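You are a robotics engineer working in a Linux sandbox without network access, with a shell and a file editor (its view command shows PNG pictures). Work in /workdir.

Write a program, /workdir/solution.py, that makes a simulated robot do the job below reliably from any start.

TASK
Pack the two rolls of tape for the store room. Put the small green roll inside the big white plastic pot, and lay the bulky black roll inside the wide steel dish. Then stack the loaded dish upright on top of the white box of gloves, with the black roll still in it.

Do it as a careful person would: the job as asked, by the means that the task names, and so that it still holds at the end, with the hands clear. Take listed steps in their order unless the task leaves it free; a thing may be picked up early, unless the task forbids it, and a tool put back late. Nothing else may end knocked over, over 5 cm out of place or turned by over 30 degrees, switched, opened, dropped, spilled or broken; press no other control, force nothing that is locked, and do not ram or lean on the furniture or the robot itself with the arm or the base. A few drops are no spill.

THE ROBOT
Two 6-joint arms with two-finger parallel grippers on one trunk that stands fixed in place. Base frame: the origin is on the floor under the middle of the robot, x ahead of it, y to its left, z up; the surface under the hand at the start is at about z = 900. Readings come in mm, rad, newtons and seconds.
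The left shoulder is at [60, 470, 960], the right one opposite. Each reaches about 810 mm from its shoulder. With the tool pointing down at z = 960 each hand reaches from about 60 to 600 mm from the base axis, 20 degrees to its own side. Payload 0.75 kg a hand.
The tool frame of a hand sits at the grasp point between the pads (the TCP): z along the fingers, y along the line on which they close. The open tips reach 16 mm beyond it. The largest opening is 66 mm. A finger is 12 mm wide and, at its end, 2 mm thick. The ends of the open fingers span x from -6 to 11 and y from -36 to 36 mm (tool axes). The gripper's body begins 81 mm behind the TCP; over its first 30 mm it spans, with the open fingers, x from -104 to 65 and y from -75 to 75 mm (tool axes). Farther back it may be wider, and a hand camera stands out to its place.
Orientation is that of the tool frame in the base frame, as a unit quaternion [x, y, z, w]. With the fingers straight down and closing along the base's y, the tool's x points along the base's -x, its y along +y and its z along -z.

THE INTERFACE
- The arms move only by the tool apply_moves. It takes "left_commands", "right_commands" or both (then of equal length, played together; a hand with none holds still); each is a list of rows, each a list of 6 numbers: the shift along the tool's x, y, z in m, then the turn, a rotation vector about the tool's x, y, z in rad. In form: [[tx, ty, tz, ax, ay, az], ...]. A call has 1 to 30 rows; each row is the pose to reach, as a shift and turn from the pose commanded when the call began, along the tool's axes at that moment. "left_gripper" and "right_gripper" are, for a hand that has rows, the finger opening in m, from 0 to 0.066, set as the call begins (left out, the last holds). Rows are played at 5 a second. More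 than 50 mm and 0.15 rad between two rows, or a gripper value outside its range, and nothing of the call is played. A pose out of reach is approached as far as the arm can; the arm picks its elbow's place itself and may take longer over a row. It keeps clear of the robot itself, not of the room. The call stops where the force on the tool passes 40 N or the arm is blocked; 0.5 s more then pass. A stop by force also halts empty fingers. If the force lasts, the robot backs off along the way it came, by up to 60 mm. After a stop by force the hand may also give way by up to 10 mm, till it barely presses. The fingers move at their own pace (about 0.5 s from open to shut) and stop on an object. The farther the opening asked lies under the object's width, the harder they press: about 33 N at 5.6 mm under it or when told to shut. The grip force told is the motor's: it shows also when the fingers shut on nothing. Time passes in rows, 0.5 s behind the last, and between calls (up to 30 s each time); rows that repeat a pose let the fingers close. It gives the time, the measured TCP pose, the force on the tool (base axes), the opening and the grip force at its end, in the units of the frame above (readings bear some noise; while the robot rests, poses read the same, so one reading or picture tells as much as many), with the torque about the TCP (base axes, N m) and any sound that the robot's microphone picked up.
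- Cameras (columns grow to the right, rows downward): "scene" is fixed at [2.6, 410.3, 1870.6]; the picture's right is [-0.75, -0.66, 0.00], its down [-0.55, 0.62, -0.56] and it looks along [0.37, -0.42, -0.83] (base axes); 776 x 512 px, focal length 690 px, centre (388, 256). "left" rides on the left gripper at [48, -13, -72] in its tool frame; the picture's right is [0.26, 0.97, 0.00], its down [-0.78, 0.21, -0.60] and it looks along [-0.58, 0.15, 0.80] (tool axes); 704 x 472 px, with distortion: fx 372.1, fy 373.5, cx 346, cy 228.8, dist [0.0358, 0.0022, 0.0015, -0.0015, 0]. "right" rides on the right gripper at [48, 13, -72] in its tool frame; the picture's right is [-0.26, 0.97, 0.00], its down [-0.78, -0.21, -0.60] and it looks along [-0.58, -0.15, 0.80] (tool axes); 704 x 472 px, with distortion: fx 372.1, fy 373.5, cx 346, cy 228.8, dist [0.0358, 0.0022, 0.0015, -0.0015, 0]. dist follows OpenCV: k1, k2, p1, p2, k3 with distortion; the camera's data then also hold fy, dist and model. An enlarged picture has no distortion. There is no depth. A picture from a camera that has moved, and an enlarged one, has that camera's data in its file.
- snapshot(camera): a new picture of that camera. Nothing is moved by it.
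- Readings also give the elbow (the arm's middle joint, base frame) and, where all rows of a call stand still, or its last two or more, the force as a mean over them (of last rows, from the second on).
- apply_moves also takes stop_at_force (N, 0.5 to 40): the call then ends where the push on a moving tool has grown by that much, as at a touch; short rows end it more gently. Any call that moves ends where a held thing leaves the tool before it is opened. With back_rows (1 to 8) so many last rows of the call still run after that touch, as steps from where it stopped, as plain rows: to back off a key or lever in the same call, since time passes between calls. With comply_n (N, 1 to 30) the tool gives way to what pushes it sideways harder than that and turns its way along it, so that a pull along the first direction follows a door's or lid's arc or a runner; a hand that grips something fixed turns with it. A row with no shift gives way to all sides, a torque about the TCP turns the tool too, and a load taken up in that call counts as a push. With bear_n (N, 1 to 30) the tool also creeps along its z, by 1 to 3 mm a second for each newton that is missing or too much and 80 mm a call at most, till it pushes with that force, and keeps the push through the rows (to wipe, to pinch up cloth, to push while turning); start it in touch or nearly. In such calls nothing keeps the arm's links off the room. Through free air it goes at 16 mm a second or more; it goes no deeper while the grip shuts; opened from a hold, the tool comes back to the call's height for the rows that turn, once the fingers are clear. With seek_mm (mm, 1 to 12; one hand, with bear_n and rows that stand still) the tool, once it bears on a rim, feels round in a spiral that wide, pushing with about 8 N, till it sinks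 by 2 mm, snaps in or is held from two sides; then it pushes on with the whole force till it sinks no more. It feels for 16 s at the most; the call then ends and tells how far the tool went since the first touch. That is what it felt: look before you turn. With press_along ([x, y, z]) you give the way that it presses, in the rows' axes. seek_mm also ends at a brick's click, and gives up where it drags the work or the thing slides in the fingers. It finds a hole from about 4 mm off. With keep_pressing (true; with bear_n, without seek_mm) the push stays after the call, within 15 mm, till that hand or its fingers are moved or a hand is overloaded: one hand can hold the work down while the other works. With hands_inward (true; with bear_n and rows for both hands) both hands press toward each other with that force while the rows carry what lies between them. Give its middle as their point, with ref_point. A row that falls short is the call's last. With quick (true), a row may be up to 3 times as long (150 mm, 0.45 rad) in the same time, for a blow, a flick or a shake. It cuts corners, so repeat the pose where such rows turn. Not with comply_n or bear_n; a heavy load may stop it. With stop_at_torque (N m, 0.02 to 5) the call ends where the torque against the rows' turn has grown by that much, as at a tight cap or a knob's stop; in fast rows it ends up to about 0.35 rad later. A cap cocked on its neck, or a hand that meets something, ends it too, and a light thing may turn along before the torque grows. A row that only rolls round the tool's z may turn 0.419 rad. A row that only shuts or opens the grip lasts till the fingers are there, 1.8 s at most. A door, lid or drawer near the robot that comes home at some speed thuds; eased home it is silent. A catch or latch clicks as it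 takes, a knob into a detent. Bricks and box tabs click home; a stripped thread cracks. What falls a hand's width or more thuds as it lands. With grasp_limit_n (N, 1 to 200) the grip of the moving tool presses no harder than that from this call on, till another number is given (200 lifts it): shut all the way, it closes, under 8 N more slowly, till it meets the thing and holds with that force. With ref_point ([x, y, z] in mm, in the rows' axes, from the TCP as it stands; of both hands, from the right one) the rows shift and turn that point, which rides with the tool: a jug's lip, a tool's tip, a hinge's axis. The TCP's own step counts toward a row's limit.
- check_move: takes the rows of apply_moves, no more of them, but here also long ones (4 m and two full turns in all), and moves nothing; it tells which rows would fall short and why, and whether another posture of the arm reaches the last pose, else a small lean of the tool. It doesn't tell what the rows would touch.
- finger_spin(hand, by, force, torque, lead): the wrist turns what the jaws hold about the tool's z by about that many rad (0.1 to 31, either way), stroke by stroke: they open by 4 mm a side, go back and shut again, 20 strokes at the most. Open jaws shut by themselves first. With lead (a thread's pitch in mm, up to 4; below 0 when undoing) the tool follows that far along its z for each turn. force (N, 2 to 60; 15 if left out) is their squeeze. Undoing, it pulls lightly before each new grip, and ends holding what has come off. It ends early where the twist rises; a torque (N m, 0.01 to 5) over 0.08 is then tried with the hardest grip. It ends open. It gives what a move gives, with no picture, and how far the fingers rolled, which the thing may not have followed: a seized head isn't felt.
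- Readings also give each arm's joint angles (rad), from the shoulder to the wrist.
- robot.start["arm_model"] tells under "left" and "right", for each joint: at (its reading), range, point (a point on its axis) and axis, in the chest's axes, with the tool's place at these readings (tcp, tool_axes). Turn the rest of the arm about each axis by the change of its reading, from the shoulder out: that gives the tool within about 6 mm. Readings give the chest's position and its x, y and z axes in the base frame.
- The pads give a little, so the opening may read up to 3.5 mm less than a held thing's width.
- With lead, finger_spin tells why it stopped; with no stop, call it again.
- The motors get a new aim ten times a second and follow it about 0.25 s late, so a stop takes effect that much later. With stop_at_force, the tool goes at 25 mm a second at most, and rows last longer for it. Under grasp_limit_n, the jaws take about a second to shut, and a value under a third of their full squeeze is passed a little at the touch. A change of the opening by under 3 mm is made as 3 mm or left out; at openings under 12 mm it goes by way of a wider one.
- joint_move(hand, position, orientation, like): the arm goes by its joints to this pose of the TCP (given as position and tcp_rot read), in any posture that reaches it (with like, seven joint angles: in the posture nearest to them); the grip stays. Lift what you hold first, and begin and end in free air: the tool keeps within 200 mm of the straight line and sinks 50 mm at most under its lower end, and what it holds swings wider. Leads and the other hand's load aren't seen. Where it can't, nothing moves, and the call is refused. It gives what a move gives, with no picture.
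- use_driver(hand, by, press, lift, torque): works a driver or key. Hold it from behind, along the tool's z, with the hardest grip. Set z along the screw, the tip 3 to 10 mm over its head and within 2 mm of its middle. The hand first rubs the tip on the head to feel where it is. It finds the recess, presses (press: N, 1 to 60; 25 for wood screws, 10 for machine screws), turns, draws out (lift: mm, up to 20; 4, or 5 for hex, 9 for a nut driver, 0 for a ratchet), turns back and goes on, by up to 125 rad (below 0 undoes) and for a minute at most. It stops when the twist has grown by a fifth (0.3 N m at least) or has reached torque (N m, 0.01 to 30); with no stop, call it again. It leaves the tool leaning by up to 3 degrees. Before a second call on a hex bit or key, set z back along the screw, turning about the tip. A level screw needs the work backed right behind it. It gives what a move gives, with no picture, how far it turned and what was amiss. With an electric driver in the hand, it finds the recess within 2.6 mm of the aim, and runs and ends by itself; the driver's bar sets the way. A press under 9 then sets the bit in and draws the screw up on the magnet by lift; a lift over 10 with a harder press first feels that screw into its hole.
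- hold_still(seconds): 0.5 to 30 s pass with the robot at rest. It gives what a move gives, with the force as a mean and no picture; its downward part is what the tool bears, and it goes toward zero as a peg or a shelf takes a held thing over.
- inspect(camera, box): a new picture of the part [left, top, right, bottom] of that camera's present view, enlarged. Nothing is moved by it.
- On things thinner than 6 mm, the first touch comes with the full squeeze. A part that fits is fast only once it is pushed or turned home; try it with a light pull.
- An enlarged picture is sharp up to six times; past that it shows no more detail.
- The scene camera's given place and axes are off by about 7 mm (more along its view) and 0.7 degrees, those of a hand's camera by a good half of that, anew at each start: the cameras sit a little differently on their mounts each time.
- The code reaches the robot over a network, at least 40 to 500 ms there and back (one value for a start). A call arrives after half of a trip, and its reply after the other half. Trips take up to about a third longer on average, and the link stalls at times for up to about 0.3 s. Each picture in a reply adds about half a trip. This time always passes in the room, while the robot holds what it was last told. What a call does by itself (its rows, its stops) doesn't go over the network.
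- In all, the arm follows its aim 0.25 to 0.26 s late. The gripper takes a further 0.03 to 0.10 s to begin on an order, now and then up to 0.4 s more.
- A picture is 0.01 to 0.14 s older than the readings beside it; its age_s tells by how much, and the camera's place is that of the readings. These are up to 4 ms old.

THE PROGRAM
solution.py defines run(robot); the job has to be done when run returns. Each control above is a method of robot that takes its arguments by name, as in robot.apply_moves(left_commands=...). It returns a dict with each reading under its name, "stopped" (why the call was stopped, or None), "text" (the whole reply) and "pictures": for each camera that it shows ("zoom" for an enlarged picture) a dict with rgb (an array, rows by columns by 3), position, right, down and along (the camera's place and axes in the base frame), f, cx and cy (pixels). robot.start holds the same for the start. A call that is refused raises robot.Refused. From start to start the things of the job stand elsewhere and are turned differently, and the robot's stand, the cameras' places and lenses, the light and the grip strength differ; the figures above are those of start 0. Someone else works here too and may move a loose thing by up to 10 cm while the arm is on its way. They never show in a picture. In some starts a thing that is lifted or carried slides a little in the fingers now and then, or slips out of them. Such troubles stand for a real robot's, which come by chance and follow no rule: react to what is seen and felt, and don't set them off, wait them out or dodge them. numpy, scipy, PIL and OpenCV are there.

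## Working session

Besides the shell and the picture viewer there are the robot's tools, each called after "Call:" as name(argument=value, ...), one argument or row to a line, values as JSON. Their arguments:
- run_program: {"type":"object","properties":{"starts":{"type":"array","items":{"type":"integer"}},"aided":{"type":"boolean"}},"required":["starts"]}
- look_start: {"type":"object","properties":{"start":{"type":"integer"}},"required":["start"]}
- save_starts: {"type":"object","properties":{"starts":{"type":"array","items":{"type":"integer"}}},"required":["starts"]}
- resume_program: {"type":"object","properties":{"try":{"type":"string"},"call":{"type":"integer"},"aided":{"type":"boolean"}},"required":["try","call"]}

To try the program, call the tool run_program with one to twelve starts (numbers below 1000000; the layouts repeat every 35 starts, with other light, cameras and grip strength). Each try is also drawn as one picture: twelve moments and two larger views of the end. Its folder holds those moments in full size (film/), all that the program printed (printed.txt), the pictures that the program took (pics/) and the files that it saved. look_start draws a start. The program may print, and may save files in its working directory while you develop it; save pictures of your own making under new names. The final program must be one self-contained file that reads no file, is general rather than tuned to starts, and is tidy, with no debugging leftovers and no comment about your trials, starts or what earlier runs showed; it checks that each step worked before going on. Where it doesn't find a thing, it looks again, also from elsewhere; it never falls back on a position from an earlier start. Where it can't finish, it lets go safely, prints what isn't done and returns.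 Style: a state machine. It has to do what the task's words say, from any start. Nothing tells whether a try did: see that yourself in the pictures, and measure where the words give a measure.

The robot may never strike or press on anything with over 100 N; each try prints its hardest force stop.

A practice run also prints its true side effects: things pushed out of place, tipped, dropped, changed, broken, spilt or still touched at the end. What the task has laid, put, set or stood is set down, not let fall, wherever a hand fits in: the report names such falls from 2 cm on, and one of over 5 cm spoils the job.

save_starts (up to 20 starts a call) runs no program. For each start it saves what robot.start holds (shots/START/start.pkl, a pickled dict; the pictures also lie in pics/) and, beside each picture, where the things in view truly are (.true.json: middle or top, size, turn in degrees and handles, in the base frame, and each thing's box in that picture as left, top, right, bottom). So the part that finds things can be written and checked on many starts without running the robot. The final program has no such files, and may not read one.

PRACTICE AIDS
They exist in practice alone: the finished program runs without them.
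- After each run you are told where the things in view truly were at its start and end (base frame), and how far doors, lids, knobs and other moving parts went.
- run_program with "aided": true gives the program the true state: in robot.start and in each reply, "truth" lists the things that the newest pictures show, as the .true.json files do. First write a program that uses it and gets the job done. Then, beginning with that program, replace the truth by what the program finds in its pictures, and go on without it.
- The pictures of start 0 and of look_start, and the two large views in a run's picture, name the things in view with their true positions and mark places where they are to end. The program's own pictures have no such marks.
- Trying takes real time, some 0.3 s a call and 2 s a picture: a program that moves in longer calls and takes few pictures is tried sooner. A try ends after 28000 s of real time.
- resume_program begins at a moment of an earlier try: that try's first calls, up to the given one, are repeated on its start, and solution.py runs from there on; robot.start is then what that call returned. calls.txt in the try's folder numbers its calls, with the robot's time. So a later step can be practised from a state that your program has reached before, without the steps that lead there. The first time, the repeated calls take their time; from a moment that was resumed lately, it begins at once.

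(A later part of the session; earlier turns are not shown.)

```bash
cd /workdir; cat src/a_head.py src/f_job.py
```

```text
"""Pack two rolls of tape: green into the pot, black into the dish, the dish onto the glove box.

Units are mm and degrees in the base frame.  Things are found by fitting their known shapes to
edges in the pictures: coarsely with the scene camera, finely with the camera of the working hand.
"""
from copy import copy
from dataclasses import dataclass, replace
from enum import Enum, auto
from functools import cached_property
from itertools import product

import cv2
import numpy as np
from scipy.ndimage import maximum_filter1d
from scipy.optimize import least_squares
from scipy.spatial.transform import Rotation as Rot

UP = np.array([0.0, 0.0, 1.0])
BENCH_Z = 900.0
OPEN = 66.0


def pairwise(items):
    return zip(items, items[1:])


def unit(v):
    return v / np.linalg.norm(v, axis=-1, keepdims=True)


def heading(degrees):
    a = np.radians(degrees)
    return np.stack([np.cos(a), np.sin(a), np.zeros_like(a)], axis=-1)


def bearing(v):
    return float(np.degrees(np.arctan2(v[1], v[0])))


def apart(a, b):
    """Horizontal distance."""
    return np.linalg.norm(np.asarray(a)[..., :2] - np.asarray(b)[..., :2], axis=-1)


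def angle_between(a, b):
    return float(np.degrees(np.arccos(np.clip(unit(a) @ unit(b), -1, 1))))


def turn_onto(a, b):
    """The shortest rotation that takes direction a to direction b."""
    axis = np.cross(unit(a), unit(b))
    return Rot.from_rotvec(axis / (np.linalg.norm(axis) + 1e-12) * np.radians(angle_between(a, b)))


def yaw(degrees):
    return Rot.from_euler("z", degrees, degrees=True)


class Trouble(Exception):
    """A step has not worked; the text tells what was seen or felt."""


# ----------------------------------------------------------------------------- state machine

class State(Enum):
    SURVEY = auto()
    SEARCH = auto()
    PREVIEW = auto()
    PICK = auto()
    CARRY = auto()
    AIM = auto()
    SET_DOWN = auto()
    CHECK = auto()
    RECOVER = auto()
    PUT_BACK = auto()
    ABANDON = auto()
    FINISH = auto()
    END = auto()


LOOKOUTS = [(x, y) for y in (260, 60, 430) for x in (340, 480)]
TRIES_FOR_AN_ERRAND = 8


class Job:
    """Works through the errands in their order.  Each state's method returns the next state."""

    def __init__(self, robot):
        self.link = Link(robot)
        self.arms = [Arm(self.link, name) for name in ("left", "right")]
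        self.bench = Bench(self.link, self.arms)
        self.errands = [GreenIntoPot(), BlackIntoDish(), DishOntoBox()]
        self.done = set()
        self.setbacks = {errand: 0 for errand in self.errands}
        self.errand, self.arm = self.errands[0], self.arms[0]
        self.stance = self.load = self.origin = self.doubted = None

    def run(self):
        state = State.SURVEY
        while state is not State.END:
            try:
                state = getattr(self, state.name.lower())()
            except Trouble as trouble:
                print(f"While {self.errand.words}: {trouble}.")
                self.setbacks[self.errand] += 1
                if self.setbacks[self.errand] < TRIES_FOR_AN_ERRAND + 4:
                    state = State.RECOVER
                else:
                    state = State.END if state is State.ABANDON else State.ABANDON
        missing = [errand.words for errand in self.errands if errand not in self.done]
        print("Not done: " + "; ".join(missing) + "." if missing else "All done.")

    @property
    def planner(self):
        return Planner(self.bench, self.arm)

    # The states.

    def survey(self):
        """Clear the scene camera's view, see where everything is, and take up the first errand left."""
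        _, black, dish = self.errands
        self.park()
        self.bench.refresh(self.loose_things())
        self.bench.map_clutter()
        if not self.bench.dish_loaded:
            self.done -= {black, dish}
        left = [e for e in self.errands if e not in self.done and self.setbacks[e] < TRIES_FOR_AN_ERRAND]
        if not left or (left[0] is dish and black not in self.done):
            return State.END
        self.errand = left[0]
        if not {self.errand.thing, self.errand.target} <= set(self.bench.places):
            return State.SEARCH
        self.arm = min(self.arms, key=lambda arm: Planner(self.bench, arm).picking(self.errand)[0])
        return State.PREVIEW

    def search(self):
        """Look with the hands for what the scene camera has not found."""
        errand, places = self.errand, self.bench.places
        arms = sorted(self.arms, key=lambda arm: apart(arm.shoulder, places[errand.target].foot)
                      if errand.target in places else 0)
        self.arm = arms[0]
        if errand.target is POT and POT in places and self.see_green_in_pot():
            self.done.add(errand)
            return State.SURVEY
        for self.arm in arms:
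            for x, y in LOOKOUTS:
                self.arm.travel(self.arm.within_reach(Pose(np.array([x, y * self.arm.side, CRUISE_Z + 110]), DOWN)))
                view = self.arm.view()
                for shape in {errand.thing, errand.target} - set(places):
                    self.discover(view, shape)
                if {errand.thing, errand.target} <= set(places):
                    return State.SURVEY
            self.park()
        self.setbacks[errand] += 2
        raise Trouble("a thing is nowhere to be seen")

    def preview(self):
        """Measure a landmark with the empty hand, and bring the scene camera into line with that hand."""
        errand = self.errand
        _, picking, leaving = self.planner.picking(errand)
        for shape, stance in ((errand.thing, picking), (errand.target, leaving)):
            if shape is errand.landmark or (shape is errand.target and not self.bench.paired):
                self.bench.pair(shape, self.look_at(shape, errand.grip.rotation(stance)))
        return State.CHECK if errand.seems_done(self.bench) else State.PICK

    def pick(self):
        """Look from afar and from close by, pinch the thing's wall, and lift it a little."""
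        arm, errand, grip = self.arm, self.errand, self.errand.grip
        _, self.stance, _ = self.planner.picking(errand)
        place = self.look_at(errand.thing, grip.rotation(self.stance))
        cost, self.stance, _ = self.planner.picking(errand)
        if cost > IMPOSSIBLE:
            raise Trouble(f"the {errand.thing.name} is out of reach")
        arm.travel(grip.pose(place, self.stance, grip.depth + 30))
        place = self.measure(errand.thing, 14)
        if place is None:
            raise Trouble(f"the {errand.thing.name} is no longer under the hand")

        entry = grip.pose(place, self.stance, grip.depth + 14)
        arm.move(entry, step=6.0, gap=grip.entry_gap)
        arm.settle(entry)
        place = place.moved(self.last_look(errand.carried[-1]))
        *way_in, pinch = (grip.pose(place, self.stance, off) for off in (grip.depth + 3, grip.depth - 6, 7, 0))
        if not arm.feel_way([*way_in, pinch], grip.back(self.stance)):
            arm.settle(pinch)
        elif arm.pose.position[2] > pinch.position[2] + 8:
            raise Trouble(f"a finger has met the top of the {errand.thing.name}")
        arm.set_gap(0.0)
        if not grip.holds(arm.gap):
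            raise Trouble(f"the fingers have not closed on the wall of the {errand.thing.name}")

        self.origin = place
        errand.picked_at(self.bench, place)
        self.load = np.vstack([pinch.to_tool(self.bench.places[s].to_base(s.hull)) for s in errand.carried])
        self.bench.forget(*errand.carried)
        arm.move(pinch.moved(38 * UP), step=6.0, lean=errand.may_lean)
        self.require_hold()
        return State.CARRY

    def carry(self):
        """Bring the load to the target, so far aside that the hand's camera can see past it."""
        errand = self.errand
        self.watch_with_load(self.loose_things())
        cost, self.stance = self.planner.placing(errand, self.stance, self.load)
        if cost > IMPOSSIBLE:
            raise Trouble(f"the {errand.target.name} is out of reach")
        self.step_aside(0.33)
        return State.AIM

    def aim(self):
        """Make sure that the target has stayed in its place, and line the load up with it.

        If neither camera sees it, the load is put back for a clear look, but only once for the same place.
        """
        errand, places = self.errand, self.bench.places
        before = places[errand.target]
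        seen = self.see_target()
        if not seen:
            self.step_aside(0.6)
            seen = self.see_target()
        if not seen and not (self.doubted and apart(self.doubted.foot, before.foot) < 20):
            self.doubted = before
            raise Trouble(f"the {errand.target.name} is not seen under the hand")
        if apart(before.foot, places[errand.target].foot) > 20:
            self.setbacks[errand] += 1
            return State.CARRY if self.setbacks[errand] < TRIES_FOR_AN_ERRAND else State.RECOVER
        hover = errand.pose(self.arm, places[errand.target], self.stance, errand.hover)
        self.convey(hover)
        self.arm.settle(hover)
        return State.SET_DOWN

    def set_down(self):
        """Lower the load till it is borne, let go, and draw the fingers out."""
        arm, errand, target = self.arm, self.errand, self.bench.places[self.errand.target]
        over, final = (errand.pose(arm, target, self.stance, height) for height in (errand.hover, 0))
        descent = [errand.pose(arm, target, self.stance, height) for height in errand.descent]
        touched = arm.feel_way(descent, UP, errand.weight)
        self.require_hold()
        if not (errand.arrived(touched, arm.pose.position[2] - final.position[2]) or touched and self.see_roll_seated()):
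            arm.move(over, step=8.0, lean=errand.may_lean)
            raise Trouble(f"the {errand.thing.name} has not come to rest at the height expected")
        self.let_go(errand.way_out(arm, target, self.stance))
        errand.expect(self.bench)
        return State.CHECK

    def check(self):
        """See with the hand's camera that the thing lies where it belongs."""
        errand = self.errand
        if self.see_green_in_pot() if errand.target is POT else self.see_dish_in_order() or self.see_dish_in_order():
            self.done.add(errand)
            return State.FINISH if len(self.done) == len(self.errands) else State.SURVEY
        if errand.seems_done(self.bench):
            self.setbacks[errand] += 1
            return State.PICK if self.setbacks[errand] < TRIES_FOR_AN_ERRAND else State.SURVEY
        raise Trouble(f"the {errand.thing.name} is not where it belongs")

    def recover(self):
        """After a trouble, set down what the hand still holds, or free the empty hand, and begin anew."""
        arm, grip = self.arm, self.errand.grip
        self.link.call("hold_still", seconds=1.5)
        if self.load is not None and grip.holds(arm.gap):
            return State.PUT_BACK
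        self.load = None
        if self.stance and arm.pose.position[2] < CRUISE_Z - 20:
            arm.set_gap(max(arm.gap + 6, grip.release_gap))
            arm.move(arm.pose.moved(40 * grip.back(self.stance)), step=8.0, lean=True)
        return State.SURVEY

    def put_back(self):
        """Return the load to a free spot at or near the place where it was picked."""
        arm, errand, grip = self.arm, self.errand, self.errand.grip
        spot, self.stance = self.planner.free_spot(errand, self.origin, self.stance, self.load)
        self.convey(grip.pose(spot.moved(45 * UP), self.stance))
        arm.feel_way([grip.pose(spot.moved(h * UP), self.stance) for h in range(30, -19, -4)], UP, errand.weight)
        self.let_go([arm.pose.moved(grip.back(self.stance) * (grip.depth + 30))])
        return State.SURVEY

    def abandon(self):
        """Out of tries, lower what the hand holds till it is borne, and let go."""
        if self.load is not None:
            here = self.arm.pose
            drop = here.to_base(self.load)[:, 2].min() - BENCH_Z
            self.arm.feel_way([here.moved(-h * UP) for h in np.arange(5, drop + 15, 5)], UP, self.errand.weight)
            self.let_go([self.arm.pose.moved(50 * UP)])
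        return State.FINISH

    def finish(self):
        self.park()
        return State.END

    # Moving.

    def park(self):
        for arm in self.arms:
            pose = Planner(self.bench, arm).parking()
            if np.linalg.norm(arm.pose.position - pose.position) > 30:
                arm.travel(pose)

    def convey(self, goal):
        waypoints = self.planner.route(self.errand, goal, self.load)
        self.arm.move(*waypoints, step=self.errand.speed, turn_step=5.0, lean=self.errand.may_lean)
        self.require_hold()

    def step_aside(self, share):
        """Take the load to where the hand's camera sees a share of the target."""
        self.convey(self.planner.glance(self.errand, self.stance, self.load, self.view_past_load(), share))

    def let_go(self, way_out):
        self.arm.set_gap(max(self.errand.grip.release_gap, self.arm.gap + 6))
        self.load = None
        self.arm.move(*way_out, step=8.0)

    # Checking.

    def require(self, *shapes):
        for shape in shapes:
            if shape not in self.bench.places:
                raise Trouble(f"the {shape.name} is no longer where it was")

    def require_hold(self):
        if not self.errand.grip.holds(self.arm.gap):
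            raise Trouble(f"the {self.errand.thing.name} has slipped from the fingers")

    # Looking.

    def loose_things(self):
        """What the scene camera can be expected to see."""
        hidden = list(self.errand.carried) if self.load is not None else []
        hidden += [GREEN] if self.errands[0] in self.done else []
        return [shape for shape in (BLACK, DISH, BOX, POT, GREEN) if shape not in hidden]

    def look_at(self, shape, like):
        """Measure a thing from above; where that fails, from another side and over a wider span."""
        self.require(shape)
        place = None
        for pose, span in zip(self.planner.viewpoints(shape, like), (50, 110, 110)):
            self.arm.travel(pose)
            place = self.measure(shape, span)
            if place and self.arm.camera.measured:
                break
        if place is None:
            self.bench.doubt(shape)
            raise Trouble(f"the {self.arm.name} hand does not see the {shape.name} where it was")
        return place

    def measure(self, shape, span):
        """Fit a thing in a picture of the empty hand, and level the arm by it; gives None if it is not there.

        A loaded dish is found by way of its roll.
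        """
        arm, places = self.arm, self.bench.places
        view = arm.view()
        first = BLACK if shape is DISH and self.bench.dish_loaded else shape
        fits = {first: self.spot(view, first, places[first], span)}
        if fits[first] is None:
            return None
        if first is not shape:
            fits[DISH] = self.dish_round(view, fits[BLACK], span)
            if fits[DISH] is None:
                return None
        clear = fits[first].quality > 0.65 and fits[first].seen > 0.4
        if clear and fits[first].tilt < (4.5 if arm.levelled and first is not shape else 9.0):
            turn = arm.level_by(fits[first].up)
            fits = {s: fit.swung(turn, arm.pose.position) for s, fit in fits.items()}
        places.update(fits)
        return places[shape]

    def last_look(self, shape):
        """From just over a thing, how far it lies from its noted place."""
        place, view = self.bench.places[shape], self.arm.view()
        view = view.without(self.bench.in_front_of(shape, place, view.origin), 2)
        fit = refine(view, BLACK_FACE if shape is BLACK else shape, place, 5.0, 0.7)
        if fit.seen > 0.15 and (fit.outline < 0.4 or apart(fit.foot, place.foot) > 7):
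            raise Trouble(f"the {shape.name} has moved under the hand")
        return (fit.at(shape.height) - place.at(shape.height)) * (fit.outline > 0.85 and fit.seen > 0.3)

    def spot(self, view, shape, near, span):
        view = view.without(self.bench.in_front_of(shape, near, view.origin), 2)
        place = self.arm.find(view, self.bench.looks_of(shape), near, span)
        return place if place and place.quality > 0.5 and place.seen * place.quality > 0.13 else None

    def dish_round(self, view, roll, span):
        """The dish in which a roll has just been seen."""
        places, view = self.bench.places, view.without([roll.to_base(BLACK.hull)], 2)
        offset = (places[DISH].foot - places[BLACK].foot) * (1, 1, 0) if span < 20 else np.zeros(3)
        near = replace(roll, foot=roll.at(-DISH.floor) + offset)
        fit = locate(view, DISH, near, 4 if span < 20 else 8, 1.0, 0.5)
        if fit and fit.quality > 0.6 and fit.seen > 0.15:
            return fit
        return near if span < 20 else self.spot(view, DISH, replace(near, up=UP), 30)

    def discover(self, view, shape):
        for candidate in survey(view, shape):
            place = self.spot(view, shape, candidate, 30)
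            if place and place.quality > 0.65 and place.seen > 0.5:
                turn = turn_onto(place.up, UP) if place.tilt < 9 else Rot.identity()
                self.bench.places[shape] = place.swung(turn, self.arm.pose.position)
                return

    def view_past_load(self):
        view = self.arm.view().without([self.arm.pose.to_base(self.load)], 4)
        view.credit_for_hidden = 0.9
        return view

    def see_target(self):
        """Tells whether the loaded hand, or else the scene camera, sees the target.

        The pot shows well enough past the load to improve the aim.
        """
        shape, places = self.errand.target, self.bench.places
        aim = places[shape]
        fit = locate(self.view_past_load(), shape, aim, 28, 4.0, 1.0, aim.turn + np.array(shape.turn_play))
        off = apart(fit.foot, aim.foot) if fit and fit.seen > 0.1 else np.inf
        if off < self.errand.leeway and fit.quality > (0.38 if off < 15 else 0.53):
            if shape is POT:
                places[shape] = aim.moved((fit.at(POT.height) - aim.foot) * (1, 1, 0))
            return True
        return shape in self.watch_with_load([shape])

    def see_green_in_pot(self):
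        pot = self.bench.places[POT]
        floor = pot.to_base(np.vstack([ring(radius, POT.floor + GREEN.height) for radius in range(10, 50, 5)]))
        for pose in self.planner.viewpoints(POT, self.arm.pose.rotation)[:3]:
            self.arm.travel(pose)
            view = self.arm.view()
            pixels = view.project(floor)
            if ((view.sample(view.tones["green"], pixels) > 0.12) & view.sees(pixels)).mean() > 0.06:
                return True
        return False

    def see_dish_in_order(self):
        self.look_at(DISH, self.arm.pose.rotation)
        return self.errand.is_done(self.bench)

    def see_roll_seated(self):
        """Tells whether the hand sees the black roll flat and at its final height, though the load has slid."""
        errand = self.errand
        if BLACK not in errand.carried:
            return False
        height = self.bench.places[errand.target].foot[2] + errand.rest + DISH.floor * (errand.thing is DISH)
        middle = self.arm.pose.to_base(self.load).mean(axis=0)
        fit = locate(self.arm.view(), BLACK_FACE, Place(np.append(middle[:2], height), UP), 16, 8.0, 4.0)
        return bool(fit and fit.quality > 0.55 and fit.seen > 0.15 and fit.tilt < 7 and fit.foot[2] < height + 10)

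    def watch_with_load(self, shapes):
        """Refresh the places with the scene camera; gives the things seen."""
        target, places = self.errand.target, self.bench.places
        before = places[target]
        seen = self.bench.refresh(shapes, [self.arm.pose.to_base(self.load)])
        self.require(target)
        if places[target] is not before and places[target].seen < 0.6:
            raise Trouble(f"the {target.name} has been moved and is half hidden")
        return seen


def run(robot):
    Job(robot).run()
```

```bash
cd /workdir; cat src/e_plan.py
```

```text
# ----------------------------------------------------------------------------------- errands

AZIMUTHS = range(0, 360, 15)
PITCHES = (0, -12, 12, -24, 24, -36, 36, -46, 46)


@dataclass(frozen=True)
class Stance:
    """Where on a round wall the hand stands, which finger is outside, and how it leans along the wall."""
    azimuth: float
    side: int
    pitch: float


@dataclass(frozen=True)
class Grip:
    """A pinch on the wall of a round thing, with one finger inside and one outside."""
    radius: float
    height: float
    depth: float
    flare: float
    slope: float
    wall: float
    entry_gap: float
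    release_gap: float

    def rotation(self, stance):
        outward, flare = heading(stance.azimuth), np.radians(self.flare)
        along = -np.cos(flare) * UP - np.sin(flare) * outward
        across = stance.side * (np.cos(flare) * outward - np.sin(flare) * UP)
        upright = Rot.from_matrix(np.column_stack([np.cross(across, along), across, along]))
        return upright * Rot.from_euler("y", stance.pitch, degrees=True)

    def back(self, stance):
        """The direction in which the fingers slide off the wall."""
        return unit(UP + np.tan(np.radians(self.slope)) * heading(stance.azimuth))

    def pose(self, place, stance, off=0.0):
        tilt = turn_onto(UP, place.up)
        rotation = tilt * self.rotation(stance)
        pinch = self.radius * heading(stance.azimuth) + self.height * UP + off * self.back(stance)
        return Pose(place.foot + tilt.apply(pinch) - rotation.apply(TIP - self.depth / 2 * UP), rotation)

    def holds(self, gap):
        return 0.5 * self.wall < gap < self.wall + 9


class Errand:
    """Taking a thing to a target and leaving it there.

    The landmark is what the hand looks at first.  The leeway is how far from its noted place the
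    loaded hand may see the target.  The descent lists the heights over the final pose that the
    hand feels its way through.
    """
    may_lean, speed, weight = False, 18.0, 0.0

    def stances(self, picked):
        return [replace(picked, azimuth=azimuth) for azimuth in AZIMUTHS]

    def pose(self, arm, target, stance, height):
        return self.grip.pose(Place(target.foot + (self.rest + height) * UP, UP), stance)

    def way_out(self, arm, target, stance):
        return [arm.pose.moved(self.grip.back(stance) * (self.grip.depth + 30))]

    def roll_cost(self, degrees):
        return 0.03 * abs(degrees) + (0.0 if self.may_lean else 0.8) * max(abs(degrees) - 90, 0)

    def picked_at(self, bench, place):
        """Make use of the close look that the hand has had at the thing."""

    def arrived(self, touched, left):
        return touched and left < self.early


class GreenIntoPot(Errand):
    """The hand goes in till its body is just over the rim, which is as deep as it fits."""
    words = "putting the green roll inside the pot"
    thing, target, carried, landmark = GREEN, POT, (GREEN,), GREEN
    may_lean, leeway = True, 45
    grip = Grip(radius=24.2, height=12.5, depth=13, flare=0, slope=0, wall=13.4, entry_gap=38, release_gap=21)
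    hover, descent, early = 125, (112, 102, 92, 82, 60, 40, 24, 14, 8, 4, 0), 12

    def stances(self, picked):
        return [Stance(azimuth, picked.side, pitch) for azimuth in AZIMUTHS for pitch in (0, -7, 7, -14, 14, -22, 22)]

    def pose(self, arm, target, stance, height):
        rotation = self.grip.rotation(stance)
        depth = rotation.apply(np.vstack([RAIL, CAMERA_BLOCK]))[:, 2].min()
        level = target.foot[2] + POT.height + 1.5 - depth + height
        middle = np.array([TIP[0], -9.0 * stance.side, np.interp(height, (0, 100), (-15, 12))])

        def centred(rotation):
            return Pose(np.append((target.foot - rotation.apply(middle))[:2], level), rotation)

        return centred(arm.within_reach(centred(rotation)).rotation if height else rotation)

    def way_out(self, arm, target, stance):
        return [self.pose(arm, target, stance, height) for height in (20, 50, 85, self.hover)]

    def picked_at(self, bench, place):
        """The roll tells how high the bench is to this hand."""
        pot = bench.places[POT]
        bench.places[POT] = pot.moved((np.clip(place.foot[2], BENCH_Z - 5, BENCH_Z + 8) - pot.foot[2]) * UP)

    def arrived(self, touched, left):
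        return left < self.early

    def expect(self, bench):
        """Note where the thing should be after it was let go."""

    def seems_done(self, bench):
        return False


class BlackIntoDish(Errand):
    words = "laying the black roll inside the dish"
    thing, target, carried, landmark = BLACK, DISH, (BLACK,), DISH
    rest, weight, leeway = DISH.floor, 2.0, 16
    grip = Grip(radius=47.7, height=32.0, depth=32, flare=0, slope=0, wall=18.9, entry_gap=40, release_gap=28)
    hover, descent, early = 66, (50, 40, 31, 25, 19, 14, 10, 7, 4, 1, -2, -5, -8, -11, -14), 10

    def expect(self, bench):
        bench.places[BLACK] = bench.places[DISH].moved(DISH.floor * UP)

    def seems_done(self, bench):
        return bench.dish_loaded

    def is_done(self, bench):
        if not bench.dish_loaded:
            return False
        roll, dish = bench.places[BLACK], bench.places[DISH]
        return roll.tilt < 8 and np.linalg.norm(roll.foot - dish.at(DISH.floor)) < 11


class DishOntoBox(Errand):
    """The hand flares out more than the wall does, which makes up for the sag of the loaded dish."""
    words = "stacking the loaded dish on the box of gloves"
    thing, target, carried, landmark = DISH, BOX, (DISH, BLACK), BOX
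    rest, weight, speed, leeway = BOX.height, 4.5, 14.0, 26
    grip = Grip(radius=69.5, height=30.2, depth=25, flare=26, slope=19, wall=2.4, entry_gap=14, release_gap=15)
    hover, descent, early = 42, (33, 26, 20, 15, 11, 8, 5, 2, -1, -4, -7, -10, -13, -16, -19), 18

    def pose(self, arm, target, stance, height):
        """The dish lands on its far side first, and at the end of the arm's reach it goes a little nearer."""
        strain = np.clip((18 - arm.slack(super().pose(arm, target, stance, self.hover))) / 7, 0, 1)
        corner = np.sign(target.rotation.inv().apply(arm.shoulder - target.foot)) * (20, 6, 0)
        pose = super().pose(arm, target.moved(strain * target.rotation.apply(corner)), stance, height)
        dip = np.interp(height, (15, self.hover), (5, 0)) * np.cross(heading(stance.azimuth), UP)
        return Pose(pose.position, Rot.from_rotvec(dip, degrees=True) * pose.rotation)

    def expect(self, bench):
        bench.places[DISH] = Place(bench.places[BOX].at(BOX.height), UP)
        bench.places[BLACK] = bench.places[DISH].moved(DISH.floor * UP)

    def _offset(self, bench):
        box = bench.places[BOX]
        return np.abs(box.rotation.inv().apply(bench.places[DISH].foot - box.at(BOX.height)))

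    def seems_done(self, bench):
        return (self._offset(bench) < (BOX.length / 2, BOX.width / 2, 25)).all()

    def is_done(self, bench):
        return bench.dish_loaded and bench.places[DISH].tilt < 6 and (self._offset(bench) < (42, 24, 15)).all()


# ---------------------------------------------------------------------------------- planning

IMPOSSIBLE = 1000.0
SIGHT = unit(np.array([-0.32, 0.0, 0.95]))


def cheapest(options):
    return min(options, key=lambda option: option[0])


class Planner:
    """Chooses poses and routes of one arm by their cost in reach and in room."""

    def __init__(self, bench, arm):
        self.bench, self.arm = bench, arm

    def cost(self, poses, points, known):
        total = 0.0
        for pose in poses:
            slack = self.arm.slack(pose)
            outline = pose.to_base(points)
            clear = min(room(outline, known).min(), pose.to_base(BODY)[:, 2].min() - BENCH_Z)
            nearby = self.bench.clutter[apart(self.bench.clutter, pose.position) < 200]
            total += (0.11 * np.clip(25 - slack, 0, 40) ** 2 + 0.06 * max(30 - clear, 0) ** 2
                      + 0.15 * np.maximum(20 - room(outline, nearby), 0).sum()
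                      + IMPOSSIBLE * (slack < 0 or clear < 0))
        return total

    def placings(self, errand, picked, load=np.zeros((0, 3))):
        """The cost, the stance and the hand's roll for each way of leaving a thing that was picked in a stance."""
        target = self.bench.places[errand.target]
        points = np.vstack([hand_points(errand.grip.release_gap), load])
        known = self.bench.columns(without=(errand.target, errand.thing, BLACK))
        stances = errand.stances(picked)
        lowest = errand.pose(self.arm, target, stances[0], 0).position[2]

        def option(stance):
            low = errand.pose(self.arm, target, stance, 0)
            if self.arm.slack(low) < 0:
                return 3 * IMPOSSIBLE, stance, 0.0
            high = errand.pose(self.arm, target, stance, errand.hover)
            return self.cost([low, high], points, known) + 1.5 * (low.position[2] - lowest), stance, self.arm.roll(low)

        return [option(stance) for stance in stances]

    def placing(self, errand, picked, load):
        """The cost and the stance for leaving what the hand holds."""
        now = self.arm.roll(self.arm.pose)
        return cheapest((cost + errand.roll_cost(roll - now), stance)
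                        for cost, stance, roll in self.placings(errand, picked, load))

    def picking(self, errand):
        """The cost of an errand, the stance for picking its thing and the stance for leaving it."""
        grip, place = errand.grip, self.bench.places[errand.thing]
        nested = errand.thing in (BLACK, DISH) and self.bench.dish_loaded
        known = self.bench.columns(without=(BLACK, DISH) if nested else (errand.thing,))
        narrow, wide = hand_points(grip.entry_gap), hand_points(OPEN)

        def option(stance):
            low, hover = grip.pose(place, stance), grip.pose(place, stance, grip.depth + 30)
            if self.arm.slack(low) < 0:
                return 3 * IMPOSSIBLE, stance, 0.0
            higher = self.arm.within_reach(hover.moved(60 * UP))
            cost = self.cost([low], narrow, known) + self.cost([hover, higher], wide, known)
            return cost + 0.012 * stance.pitch ** 2, stance, self.arm.roll(low)

        best = (np.inf, None, None)
        for pitch, side in product(PITCHES, (1, -1)):
            picks = [option(Stance(azimuth, side, pitch)) for azimuth in AZIMUTHS]
            price, stance, _ = cheapest(picks)
            if price < best[0]:
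                pairs = product(picks, self.placings(errand, stance))
                best = cheapest([best, *((a[0] + b[0] + errand.roll_cost(b[2] - a[2]), a[1], b[1]) for a, b in pairs)])
        return best

    def viewpoints(self, shape, like):
        """Poses from which the hand's camera has a clear view of a thing, first those turned like a given one."""
        top = self.bench.places[shape].at(shape.height)
        known = self.bench.columns(without=(BLACK, DISH, BOX) if shape in (BLACK, DISH, BOX) else (shape,))
        upright = turn_onto(like.apply(UP), -UP) * like

        def option(turn, lean):
            rotation = self.arm.leaned(yaw(turn) * upright, top, lean)
            sight = rotation.apply(SIGHT)
            pose = Pose(top - sight * max(175, (CRUISE_Z - top[2]) / max(-sight[2], 0.4)), rotation)
            ray = np.linspace(top, pose.to_base(self.arm.camera.origin), 12)[2:]
            return (self.cost([pose], BODY, known) + np.maximum(30 - room(ray, known), 0).max()
                    + 0.05 * abs(turn) + 0.15 * lean + 0.4 * max(angle_between(sight, -UP) - 20, 0)), pose

        options = [cheapest(option(turn, lean) for lean in range(0, 50, 8)) for turn in range(-135, 181, 45)]
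        return [pose for cost, pose in sorted(options, key=lambda option: option[0]) if cost < IMPOSSIBLE]

    def glance(self, errand, stance, load, view, share):
        """A pose near the hover from which a share of the target shows, in a view masked like the present one."""
        target, here = self.bench.places[errand.target], self.arm.pose
        hover = errand.pose(self.arm, target, stance, errand.hover)
        outline = target.to_base(np.vstack([edge.points for edge in errand.target.edges(1000 * UP)]))
        points, known = np.vstack([hand_points(errand.grip.wall), load]), self.bench.columns()

        def option(shift):
            pose = hover.moved(shift)
            shown = view.sees(view.project(here.to_base(pose.to_tool(outline)))).mean()
            return 140 * max(share - shown, 0) + 0.1 * np.linalg.norm(shift) + self.cost([pose], points, known), pose

        asides = [np.zeros(3)] + [distance * s for distance in (25, 50, 75, 105) for s in SPOKES[::6]]
        return cheapest(option(aside + rise * UP) for aside in asides for rise in (0, 30))[1]

    def route(self, errand, goal, load):
        """Waypoints that take a load to a goal as low and as straight as there is room for."""
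        start, points = self.arm.pose, np.vstack([hand_points(errand.grip.wall), load])
        known = self.bench.columns(without=(errand.thing,))
        middle = self.arm.between(start, goal, 2, errand.may_lean)[0]
        aside = np.cross(UP, heading(bearing(goal.position - start.position)))

        def reachable(pose):
            return self.arm.within_reach(pose) if errand.may_lean else pose

        options = []
        for rise, detour, stay_high in product((0, 30, 60, 90, 120), (0, -70, 70, -140, 140), (False, True)):
            height = max(start.position[2], goal.position[2]) + rise
            bias = 0.25 * rise + 0.06 * abs(detour)
            if (stay_high and not rise) or (options and bias > min(option[0] for option in options)):
                continue
            waypoints = [reachable(p.raised_to(height)) for p in (start, middle.moved(detour * aside), goal)]
            waypoints = waypoints[:2 + stay_high] + [goal]
            poses = [p for a, b in zip([start] + waypoints, waypoints)
                     for p in self.arm.line(a, b, 25.0, 20.0, errand.may_lean)]
            options.append((0.3 * self.cost(poses, points, known) + bias, waypoints))
        cost, waypoints = cheapest(options)
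        if cost > IMPOSSIBLE:
            raise Trouble(f"there is no free way for the {errand.thing.name}")
        return waypoints

    def free_spot(self, errand, origin, picked, load):
        """A place at or near the origin where a load can be set down, and the stance for that."""
        points, known = np.vstack([hand_points(errand.grip.release_gap), load]), self.bench.columns()
        known = known[known[:, 3] > origin.foot[2] + 12]
        options = []
        for shift in [np.zeros(3)] + [r * s for r in (40, 80) for s in SPOKES[::9] if origin.foot[2] < BENCH_Z + 30]:
            spot = Place(origin.foot + shift, UP)
            for stance in Errand.stances(errand, picked)[::2]:
                poses = [errand.grip.pose(spot.moved(height * UP), stance) for height in (0, 45)]
                ahead_of_edge = 2 * max(min(origin.foot[0], 320) - spot.foot[0], 0)
                options.append((self.cost(poses, points, known) + 0.5 * np.linalg.norm(shift) + ahead_of_edge, spot, stance))
        return cheapest(options)[1:]

    def parking(self):
        """A pose beside the work area where the arm hides least from the scene camera."""
        turns = [yaw(self.arm.side * swing) for swing in (0, 40, 80)]
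        poses = [Pose(self.arm.shoulder + turn.apply([240.0, 0, 200]), turn * DOWN) for turn in turns]
        return min(poses, key=lambda pose: self.bench.hidden_by(self.arm, pose))
```

```bash
cd /workdir; cat src/c_arm.py src/d_bench.py
```

```text
# -------------------------------------------------------------------------------------- arms

DOWN = Rot.from_quat([0.0, 1.0, 0.0, 0.0])
CRUISE_Z = BENCH_Z + 190
FRICTION = 6.0
ROWS_IN_A_CALL = 24
TIP = np.array([3.4, 0.0, 16.0])
RAIL = np.array([(x, y, -73) for x in (-20, 20) for y in (-75, -38, 0, 38, 75)], float)
CAMERA_BLOCK = np.array([(x, y, -71) for x in (42, 63) for y in (-28, 28)], float)
HOUSING = np.array([(x, y, z) for x in (-104, -62) for y in (-24, 24) for z in (-94, -135)], float)
BODY = np.vstack([RAIL, CAMERA_BLOCK, HOUSING, ring(50, -130)[::3], ring(50, -200)[::3]])


def hand_points(gap):
    """Points on the outside of the hand, in the tool frame."""
    levels = [(3, 3, 16), (8, 13, -8), (15, 23, -30), (22, 28, -50)]
    return np.vstack([BODY, [finger_point(side, gap, s * x, y, z)
                             for x, y, z in levels for side in (-1, 1) for s in (-1, 1)]])


def rod(a, b, radius):
    ball = radius * unit(np.array([p for p in product((-1.0, 0.0, 1.0), repeat=3) if any(p)]))
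    return np.vstack([a + ball, b + ball])


@dataclass(frozen=True)
class Pose:
    position: np.ndarray
    rotation: Rot

    def moved(self, shift):
        return Pose(self.position + shift, self.rotation)

    def raised_to(self, height):
        return self.moved(UP * max(height - self.position[2], 0))

    def turn_to(self, other):
        return np.degrees((other.rotation * self.rotation.inv()).magnitude())

    def steps_to(self, other, count):
        turn = (other.rotation * self.rotation.inv()).as_rotvec()
        return [Pose(self.position + t * (other.position - self.position), Rot.from_rotvec(t * turn) * self.rotation)
                for t in np.linspace(0, 1, count + 1)[1:]]

    def to_base(self, points):
        return self.rotation.apply(points) + self.position

    def to_tool(self, points):
        return self.rotation.inv().apply(points - self.position)


class Link:
    """The robot's controls together with its newest readings."""

    def __init__(self, robot):
        self.robot = robot
        self.readings = robot.start

    def call(self, control, **arguments):
        try:
            reply = getattr(self.robot, control)(**arguments)
        except self.robot.Refused as refusal:
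            raise Trouble(f"{control} was refused: {refusal}") from refusal
        if "left_position" in reply:
            self.readings = reply
        return reply


class Arm:
    """One arm.  Its poses are the readings, corrected by the skew that its camera has measured."""

    def __init__(self, link, name):
        self.link, self.name = link, name
        self.side = 1 if name == "left" else -1
        start = link.robot.start
        model = start["arm_model"][name]
        shoulder, elbow, wrist = (np.array(model["point"][k]) for k in (1, 3, 5))
        self.shoulder = shoulder + start["chest position"]
        self.upper, self.fore = np.linalg.norm(elbow - shoulder), np.linalg.norm(wrist - elbow)
        self.hand = np.linalg.norm(model["tcp"] - wrist)
        self.camera = HandCamera(self.side)
        self.camera.calibrate(start["pictures"][name])
        self.skew, self.levelled = Rot.identity(), False
        self.aim = self._read_rotation()

    def _read(self, what):
        return np.array(self.link.readings[f"{self.name}_{what}"], float)

    def _read_rotation(self):
        return Rot.from_quat(self._read("tcp_rot"))

    @property
    def pose(self):
        return Pose(self._read("position"), self.skew * self._read_rotation())

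    @property
    def gap(self):
        return float(self._read("finger_gap"))

    def view(self):
        picture = self.link.call("snapshot", camera=self.name)["pictures"][self.name]
        return self.camera.view(picture, self.pose.position, self.pose.rotation, self.gap)

    def find(self, view, shape, near, span):
        """The best fit of a thing in a view of the hand's camera, whose tilt and height are not quite known."""
        here, fits = self.pose.position, []
        tilts = [Rot.from_rotvec((3 if self.levelled else 4.5) * s, degrees=True) for s in SPOKES[::12]]

        def merit(fit):
            upright = fit.swung(turn_onto(fit.up, UP), here)
            return fit.quality - 0.01 * np.clip(abs(upright.foot[2] - near.foot[2]) - 3, 0, 15)

        for rise, tilt in product((0, -8, 8), [Rot.identity(), *tilts]):
            guess = near.moved(rise * UP).swung(tilt, here)
            fit = locate(view, shape, guess, span, 12.0, 5.0, near.turn + np.array(shape.turn_play))
            if fit:
                fits += [fit, refine(view, shape, refine(view, shape, fit, 12.0, 5.0, reach=10.0), 12.0, 5.0)]
                if max(map(merit, fits)) > 0.85:
                    break
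        return max(fits, key=merit, default=None)

    def level_by(self, up):
        """Correct the skew by a direction just seen that is known to be upward; gives the correction."""
        turn = turn_onto(up, UP)
        self.skew, self.levelled = turn * self.skew, True
        return turn

    def posture(self, pose):
        """Shoulder-to-wrist distance, bend of the wrist, roll of the hand, elbow and wrist for a pose."""
        _, across, axis = (self.skew.as_matrix().T @ pose.rotation.as_matrix()).T
        wrist = pose.position - self.hand * axis
        distance = np.linalg.norm(wrist - self.shoulder)
        line = (wrist - self.shoulder) / distance
        run = min((distance ** 2 + self.upper ** 2 - self.fore ** 2) / (2 * distance), self.upper)
        elbow = self.shoulder + run * line + np.sqrt(self.upper ** 2 - run ** 2) * unit(UP - line[2] * line)
        hinge = unit(np.cross(wrist - elbow, axis))
        roll = np.degrees(np.arctan2(np.cross(hinge, across) @ axis, hinge @ across))
        return distance, angle_between(wrist - elbow, axis), roll, elbow, wrist

    def roll(self, pose):
        return self.posture(pose)[2]

    def solids(self, pose):
        """Convex pieces that cover the arm in a pose."""
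        *_, elbow, wrist = self.posture(pose)
        return [rod(self.shoulder, elbow, 50), rod(elbow, wrist, 55), rod(wrist, pose.to_base(-110 * UP), 50),
                pose.to_base(np.vstack([HOUSING, RAIL - 25 * UP, RAIL])),
                pose.to_base(np.vstack([CAMERA_BLOCK, CAMERA_BLOCK - 35 * UP])),
                pose.to_base(np.vstack(finger_solids(self.gap)))]

    def slack(self, pose, most_roll=168.0):
        """How far a pose lies inside the arm's limits: 25 is ample, and below 0 it is outside.

        The elbow has to stay well bent, since friction reads as a great force along a stretched arm.
        """
        distance, bend, roll, _, _ = self.posture(pose)
        return min(0.35 * (self.upper + self.fore - 10 - distance), distance - 170,
                   3 * (123 - bend), 3 * (bend - 15), 3 * (most_roll - abs(roll)))

    def leaned(self, rotation, towards, degrees):
        """A rotation of the hand, with the fingers tipped away from the shoulder and towards a point."""
        return Rot.from_rotvec(unit(np.cross(towards - self.shoulder, UP)) * degrees, degrees=True) * rotation

    def within_reach(self, pose):
        """The pose, with the hand leaning as far as it takes to reach it."""
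        best, most = pose, -np.inf
        for lean in range(0, 61, 3):
            trial = Pose(pose.position, self.leaned(pose.rotation, pose.position, lean))
            slack = self.slack(trial, most_roll=np.inf)
            if slack > most:
                best, most = trial, slack
            if most > 20:
                break
        return best

    def between(self, a, b, count, lean):
        """Poses from a to b on a straight line, with the hand rolling the way that its joint allows.

        A hand that may lean keeps the direction of its lean as it rolls.  Any other turns about the
        vertical, so that its load stays level.
        """
        tips, turns = [], []
        for pose in (a, b):
            tip = turn_onto(-UP, pose.rotation.apply(UP))
            turn = bearing((tip.inv() * pose.rotation).apply([-1.0, 0, 0]))
            natural = bearing(pose.position - self.shoulder) - self.roll(pose)
            turns.append(natural + (turn - natural + 180) % 360 - 180)
            tips.append((tip if lean else yaw(-turn) * tip * yaw(turn)).as_rotvec())
        poses = []
        for t in np.linspace(0, 1, count + 1)[1:]:
            tip, turn = Rot.from_rotvec((1 - t) * tips[0] + t * tips[1]), yaw((1 - t) * turns[0] + t * turns[1])
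            poses.append(Pose((1 - t) * a.position + t * b.position, (tip * turn if lean else turn * tip) * DOWN))
        return poses

    def line(self, a, b, step, turn_step, lean):
        """Poses from a to b, no more than a step and a turn apart."""
        turn = sum(p.turn_to(q) for p, q in pairwise([a] + self.between(a, b, 4, lean)))
        count = 1 + int(max(np.linalg.norm(b.position - a.position) / step, turn / turn_step))
        poses = self.between(a, b, count, lean)
        if lean:
            poses = [self.within_reach(p) for p in poses[:-1]] + [b]
        return [pose for p, q in pairwise([a] + poses) for pose in p.steps_to(q, 1 + int(p.turn_to(q) / turn_step))]

    def play(self, poses, gap=None):
        """Send poses as rows, each as a change from the pose now read, which makes up for the soft joints."""
        here = self.pose
        for first in range(0, len(poses), ROWS_IN_A_CALL):
            chunk = poses[first:first + ROWS_IN_A_CALL]
            turns = [self.skew.inv() * p.rotation * here.rotation.inv() * self.skew for p in chunk]
            rows = [[*(self.aim.inv().apply(p.position - here.position) / 1000),
                     *self.aim.inv().apply(turn.as_rotvec())] for p, turn in zip(chunk, turns)]
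            arguments = {f"{self.name}_commands": [[float(v) for v in row] for row in rows]}
            if gap is not None:
                arguments[f"{self.name}_gripper"] = min(gap, OPEN) / 1000
            stopped = self.link.call("apply_moves", **arguments)["stopped"]
            self.aim, here = turns[-1] * self.aim, chunk[-1]
            if stopped or (self.aim * self._read_rotation().inv()).magnitude() > np.radians(5):
                self.aim = self._read_rotation()
            if stopped:
                raise Trouble(f"the {self.name} arm was stopped: {stopped}")

    def move(self, *targets, step=30.0, turn_step=7.0, gap=None, lean=False):
        poses = [self.pose]
        for target in targets:
            poses += self.line(poses[-1], target, step, turn_step, lean)
        self.play(poses[1:] + poses[-1:], gap)

    def travel(self, goal):
        """Take the empty hand to a pose, above all that stands on the bench, and open it."""
        if self.pose.position[2] < CRUISE_Z - 20:
            self.move(self.within_reach(self.pose.raised_to(CRUISE_Z)), step=18.0, lean=True)
        self.move(self.within_reach(goal.raised_to(CRUISE_Z)), step=35.0, gap=OPEN, lean=True)
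        if goal.position[2] < CRUISE_Z:
            self.move(goal, step=15.0, lean=True)

    def settle(self, target):
        for _ in range(4):
            if np.linalg.norm(self.pose.position - target.position) < 1.5:
                break
            self.move(target, step=4.0, turn_step=2.0)

    def feel_way(self, poses, back, weight=0.0):
        """Go through poses that lead against the direction back; tells whether a touch has ended that.

        Friction shows as force too and may stall the hand for a moment.  So a touch is a push far
        beyond the usual one, or a lesser push that holds the hand back twice over.
        """
        pushes = [FRICTION - weight]
        for pose in poses:
            usual = max(np.median(pushes), pushes[0])
            for _ in range(2):
                self.move(pose, step=5.0, turn_step=2.0)
                push, lag = self._read("ft_force") @ back, (self.pose.position - pose.position) @ back
                if push > usual + 10:
                    return True
                if push < usual + 3 or lag < 1.5:
                    break
            else:
                return True
            pushes.append(push)
        return False

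    def set_gap(self, gap):
        self.play([self.pose] * 6, gap)


# ------------------------------------------------------------------------------------- bench

WORK_AREA = np.array([(x, y, BENCH_Z + 20) for x in range(260, 661, 50) for y in range(-480, 481, 60)])


class Bench:
    """Where the things are, kept up to date with the scene camera.

    That camera's mounting is uncertain, so it is shifted till it agrees with the working hand.
    """

    def __init__(self, link, arms):
        self.link, self.arms = link, arms
        self.places = {}
        self.in_scene = {}
        self.not_there = []
        self.shift, self.paired = np.zeros(3), False
        self.clutter = np.zeros((0, 4))
        self.scene = View(link.robot.start["pictures"]["scene"])

    @property
    def dish_loaded(self):
        roll, dish = self.places.get(BLACK), self.places.get(DISH)
        return bool(roll and dish and apart(roll.foot, dish.foot) < 60)

    def looks_of(self, shape):
        return BLACK_FACE if shape is BLACK and self.dish_loaded else shape

    def forget(self, *shapes):
        for shape in shapes:
            self.places.pop(shape, None)
            self.in_scene.pop(shape, None)

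    def columns(self, without=()):
        """The known things as upright cylinders."""
        columns = [np.zeros((0, 4))]
        for shape, place in self.places.items():
            if shape not in without:
                middles = place.to_base(shape.columns[:, :3] * (1, 1, 0))
                columns.append(np.column_stack([middles[:, :2], shape.columns[:, 2],
                                                place.foot[2] + shape.columns[:, 3]]))
        return np.vstack(columns)

    def in_front_of(self, shape, place, eye):
        """The other things that may hide part of a thing from an eye."""
        def distance(s, p):
            return np.linalg.norm(p.at(s.height) - eye)

        return [p.to_base(s.hull) for s, p in self.places.items()
                if s is not shape and (s, shape) != (DISH, BLACK) and place.foot[2] < p.foot[2] + s.height - 15
                and (distance(s, p) < distance(shape, place) or (s, shape) == (BLACK, DISH))]

    def pair(self, shape, by_hand):
        """Shift the scene camera, and all that it has seen, so that it sees a thing where the hand does.

        Unless the camera sees the thing at this moment, a wide difference means that the thing was moved.
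        """
        in_view = shape in self.refresh([shape])
        if shape in self.in_scene:
            error = (by_hand.foot - self.in_scene[shape].foot) * (1, 1, 0)
            if np.linalg.norm(self.shift + error) < 48 and (in_view or not self.paired or np.linalg.norm(error) < 22):
                self.shift, self.paired = self.shift + error, True
                self.in_scene = {s: p.moved(error) for s, p in self.in_scene.items()}
                self.clutter = self.clutter + (*error, 0)
                self.places.update(self.in_scene)
            else:
                del self.in_scene[shape]
        self.places[shape] = by_hand

    def refresh(self, shapes, load=()):
        """Check that things are still in their places and search for those that are not; gives those seen."""
        self.scene = View(self.link.call("snapshot", camera="scene")["pictures"]["scene"])
        self.scene.origin += self.shift
        robot = [solid for arm in self.arms for solid in arm.solids(arm.pose)] + list(load)
        seen = []
        for shape in shapes:
            known = self.in_scene.get(shape) or self.places.get(shape)
            fit = known and self._fit(self.scene, robot, shape, known, 10 if shape in self.in_scene else 30)
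            if not (fit and fit.quality > 0.55 and fit.seen > 0.3):
                fit = self._search(robot, shape, known)
            if fit:
                if not known or fit.seen > 0.6 or (fit.quality > 0.7 and apart(fit.foot, known.foot) > 30):
                    self._note(shape, fit)
                elif apart(fit.foot, known.foot) > 15:
                    continue
                seen.append(shape)
            elif known and self._share_in_view(robot, shape, known) > 0.7:
                self.forget(shape)
        if self.dish_loaded and self.places[BLACK] is self.in_scene.get(BLACK):
            floor = self.places[DISH].foot[2] + DISH.floor
            self.places[BLACK] = self.in_scene[BLACK] = self._along_sight(self.places[BLACK], BLACK, floor)
        return seen

    def map_clutter(self):
        view = self.scene.without([solid for arm in self.arms for solid in arm.solids(arm.pose)], 20)
        self.clutter = clutter(view.without([p.to_base(s.hull) for s, p in self.places.items()], 8))

    def hidden_by(self, arm, pose):
        """The share of the work area that an arm would hide from the scene camera."""
        return 1 - self.scene.without(arm.solids(pose), 25).sees(self.scene.project(WORK_AREA)).mean()

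    def _masked(self, view, robot, shape, place):
        return view.without(robot, 8 if self.paired else 15).without(self.in_front_of(shape, place, view.origin), 2)

    def _share_in_view(self, robot, shape, place):
        view = self._masked(self.scene, robot, shape, place)
        return view.sees(view.project(place.to_base(shape.hull[shape.hull[:, 2] > 0]))).mean()

    def _fit(self, view, robot, shape, near, span):
        fit = locate(self._masked(view, robot, shape, near), self.looks_of(shape), replace(near, up=UP), span, 4.0, 0.7)
        return fit and self._along_sight(replace(fit, up=UP), shape, near.foot[2])

    def _along_sight(self, place, shape, height):
        """The place that looks the same to the scene camera, but stands at another height."""
        sight = place.at(shape.height) - self.scene.origin
        return place.moved(sight * (height - place.foot[2]) / sight[2])

    def _zoom(self, shape, place):
        pixels = self.scene.project(place.to_base(shape.hull))
        size = np.array(self.scene.usable.shape[::-1])
        half = size * min(max(0.75 * (np.ptp(pixels, axis=0) / size).max(), 0.09), 0.45)
        middle = np.clip((pixels.min(axis=0) + pixels.max(axis=0)) / 2, half, size - half)
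        box = [int(v) for v in (*(middle - half), *(middle + half))]
        view = View(self.link.call("inspect", camera="scene", box=box)["pictures"]["zoom"], self.scene.white)
        view.origin += self.shift
        return view

    def _has_room(self, shape, place):
        others = self.columns(without=(shape, BLACK, DISH) if shape in (BLACK, DISH) else (shape,))
        return room(place.at(15)[None], others)[0] > 0.5 * shape.radius

    def _search(self, robot, shape, known):
        """Look for a thing all over the bench and on the box, and make sure of it in an enlarged picture."""
        view, candidates = self.scene.without(robot, 8), []
        if shape is DISH and BLACK in self.places:
            view = view.without([self.places[BLACK].to_base(BLACK.hull)], 2)
        for height in [BENCH_Z] + [BENCH_Z + BOX.height] * (shape in (GREEN, BLACK, DISH)):
            for place in survey(view, BLACK_FACE if shape is BLACK else shape, height):
                place = self._resting(shape, place)
                if place and self._has_room(shape, place):
                    candidates.append(self._fit(self.scene, robot, shape, place, 6))
        best = None
        for place in sorted(filter(None, candidates), key=lambda p: -p.quality)[:3]:
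            if place.quality > 0.3 and not (best and best.quality > 0.72):
                fit = self._fit(self._zoom(shape, place), robot, shape, place, 10)
                if fit and self._credible(shape, fit, known) and not (best and best.quality > fit.quality):
                    best = fit
        return best

    def _credible(self, shape, fit, known):
        """A fit far from the last known place, or where a hand has looked in vain, has to be a better one."""
        in_vain = any(s is shape and apart(p.foot, fit.foot) < 25 for s, p in self.not_there)
        far = known and apart(known.foot, fit.foot) > 150
        return fit.seen > 0.3 and fit.quality > (0.75 if in_vain or far else 0.58)

    def doubt(self, shape):
        """A hand has looked for a thing in vain, so drop its place if that rests on a weak fit alone."""
        place = self.places[shape]
        if place is self.in_scene.get(shape) and place.quality < 0.75:
            self.not_there.append((shape, place))
            self.forget(shape)

    def _resting(self, shape, place):
        """A candidate at the height of what would bear it there, or None where it would float."""
        if shape is BLACK and DISH in self.places:
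            inside = self._along_sight(place, shape, self.places[DISH].foot[2] + DISH.floor)
            if apart(inside.foot, self.places[DISH].foot) < 20:
                return inside
        on_box = BOX in self.places and room(place.at(-10)[None], self.columns(without=set(self.places) - {BOX}))[0] < 0
        return place if on_box or place.foot[2] < BENCH_Z + 20 else None

    def _note(self, shape, fit):
        before = self.in_scene.get(shape) or self.places.get(shape)
        if shape not in self.in_scene or apart(fit.foot, before.foot) > 6:
            self.in_scene[shape] = fit
        if before is None or apart(fit.foot, before.foot) > 6:
            self.places[shape] = fit
```

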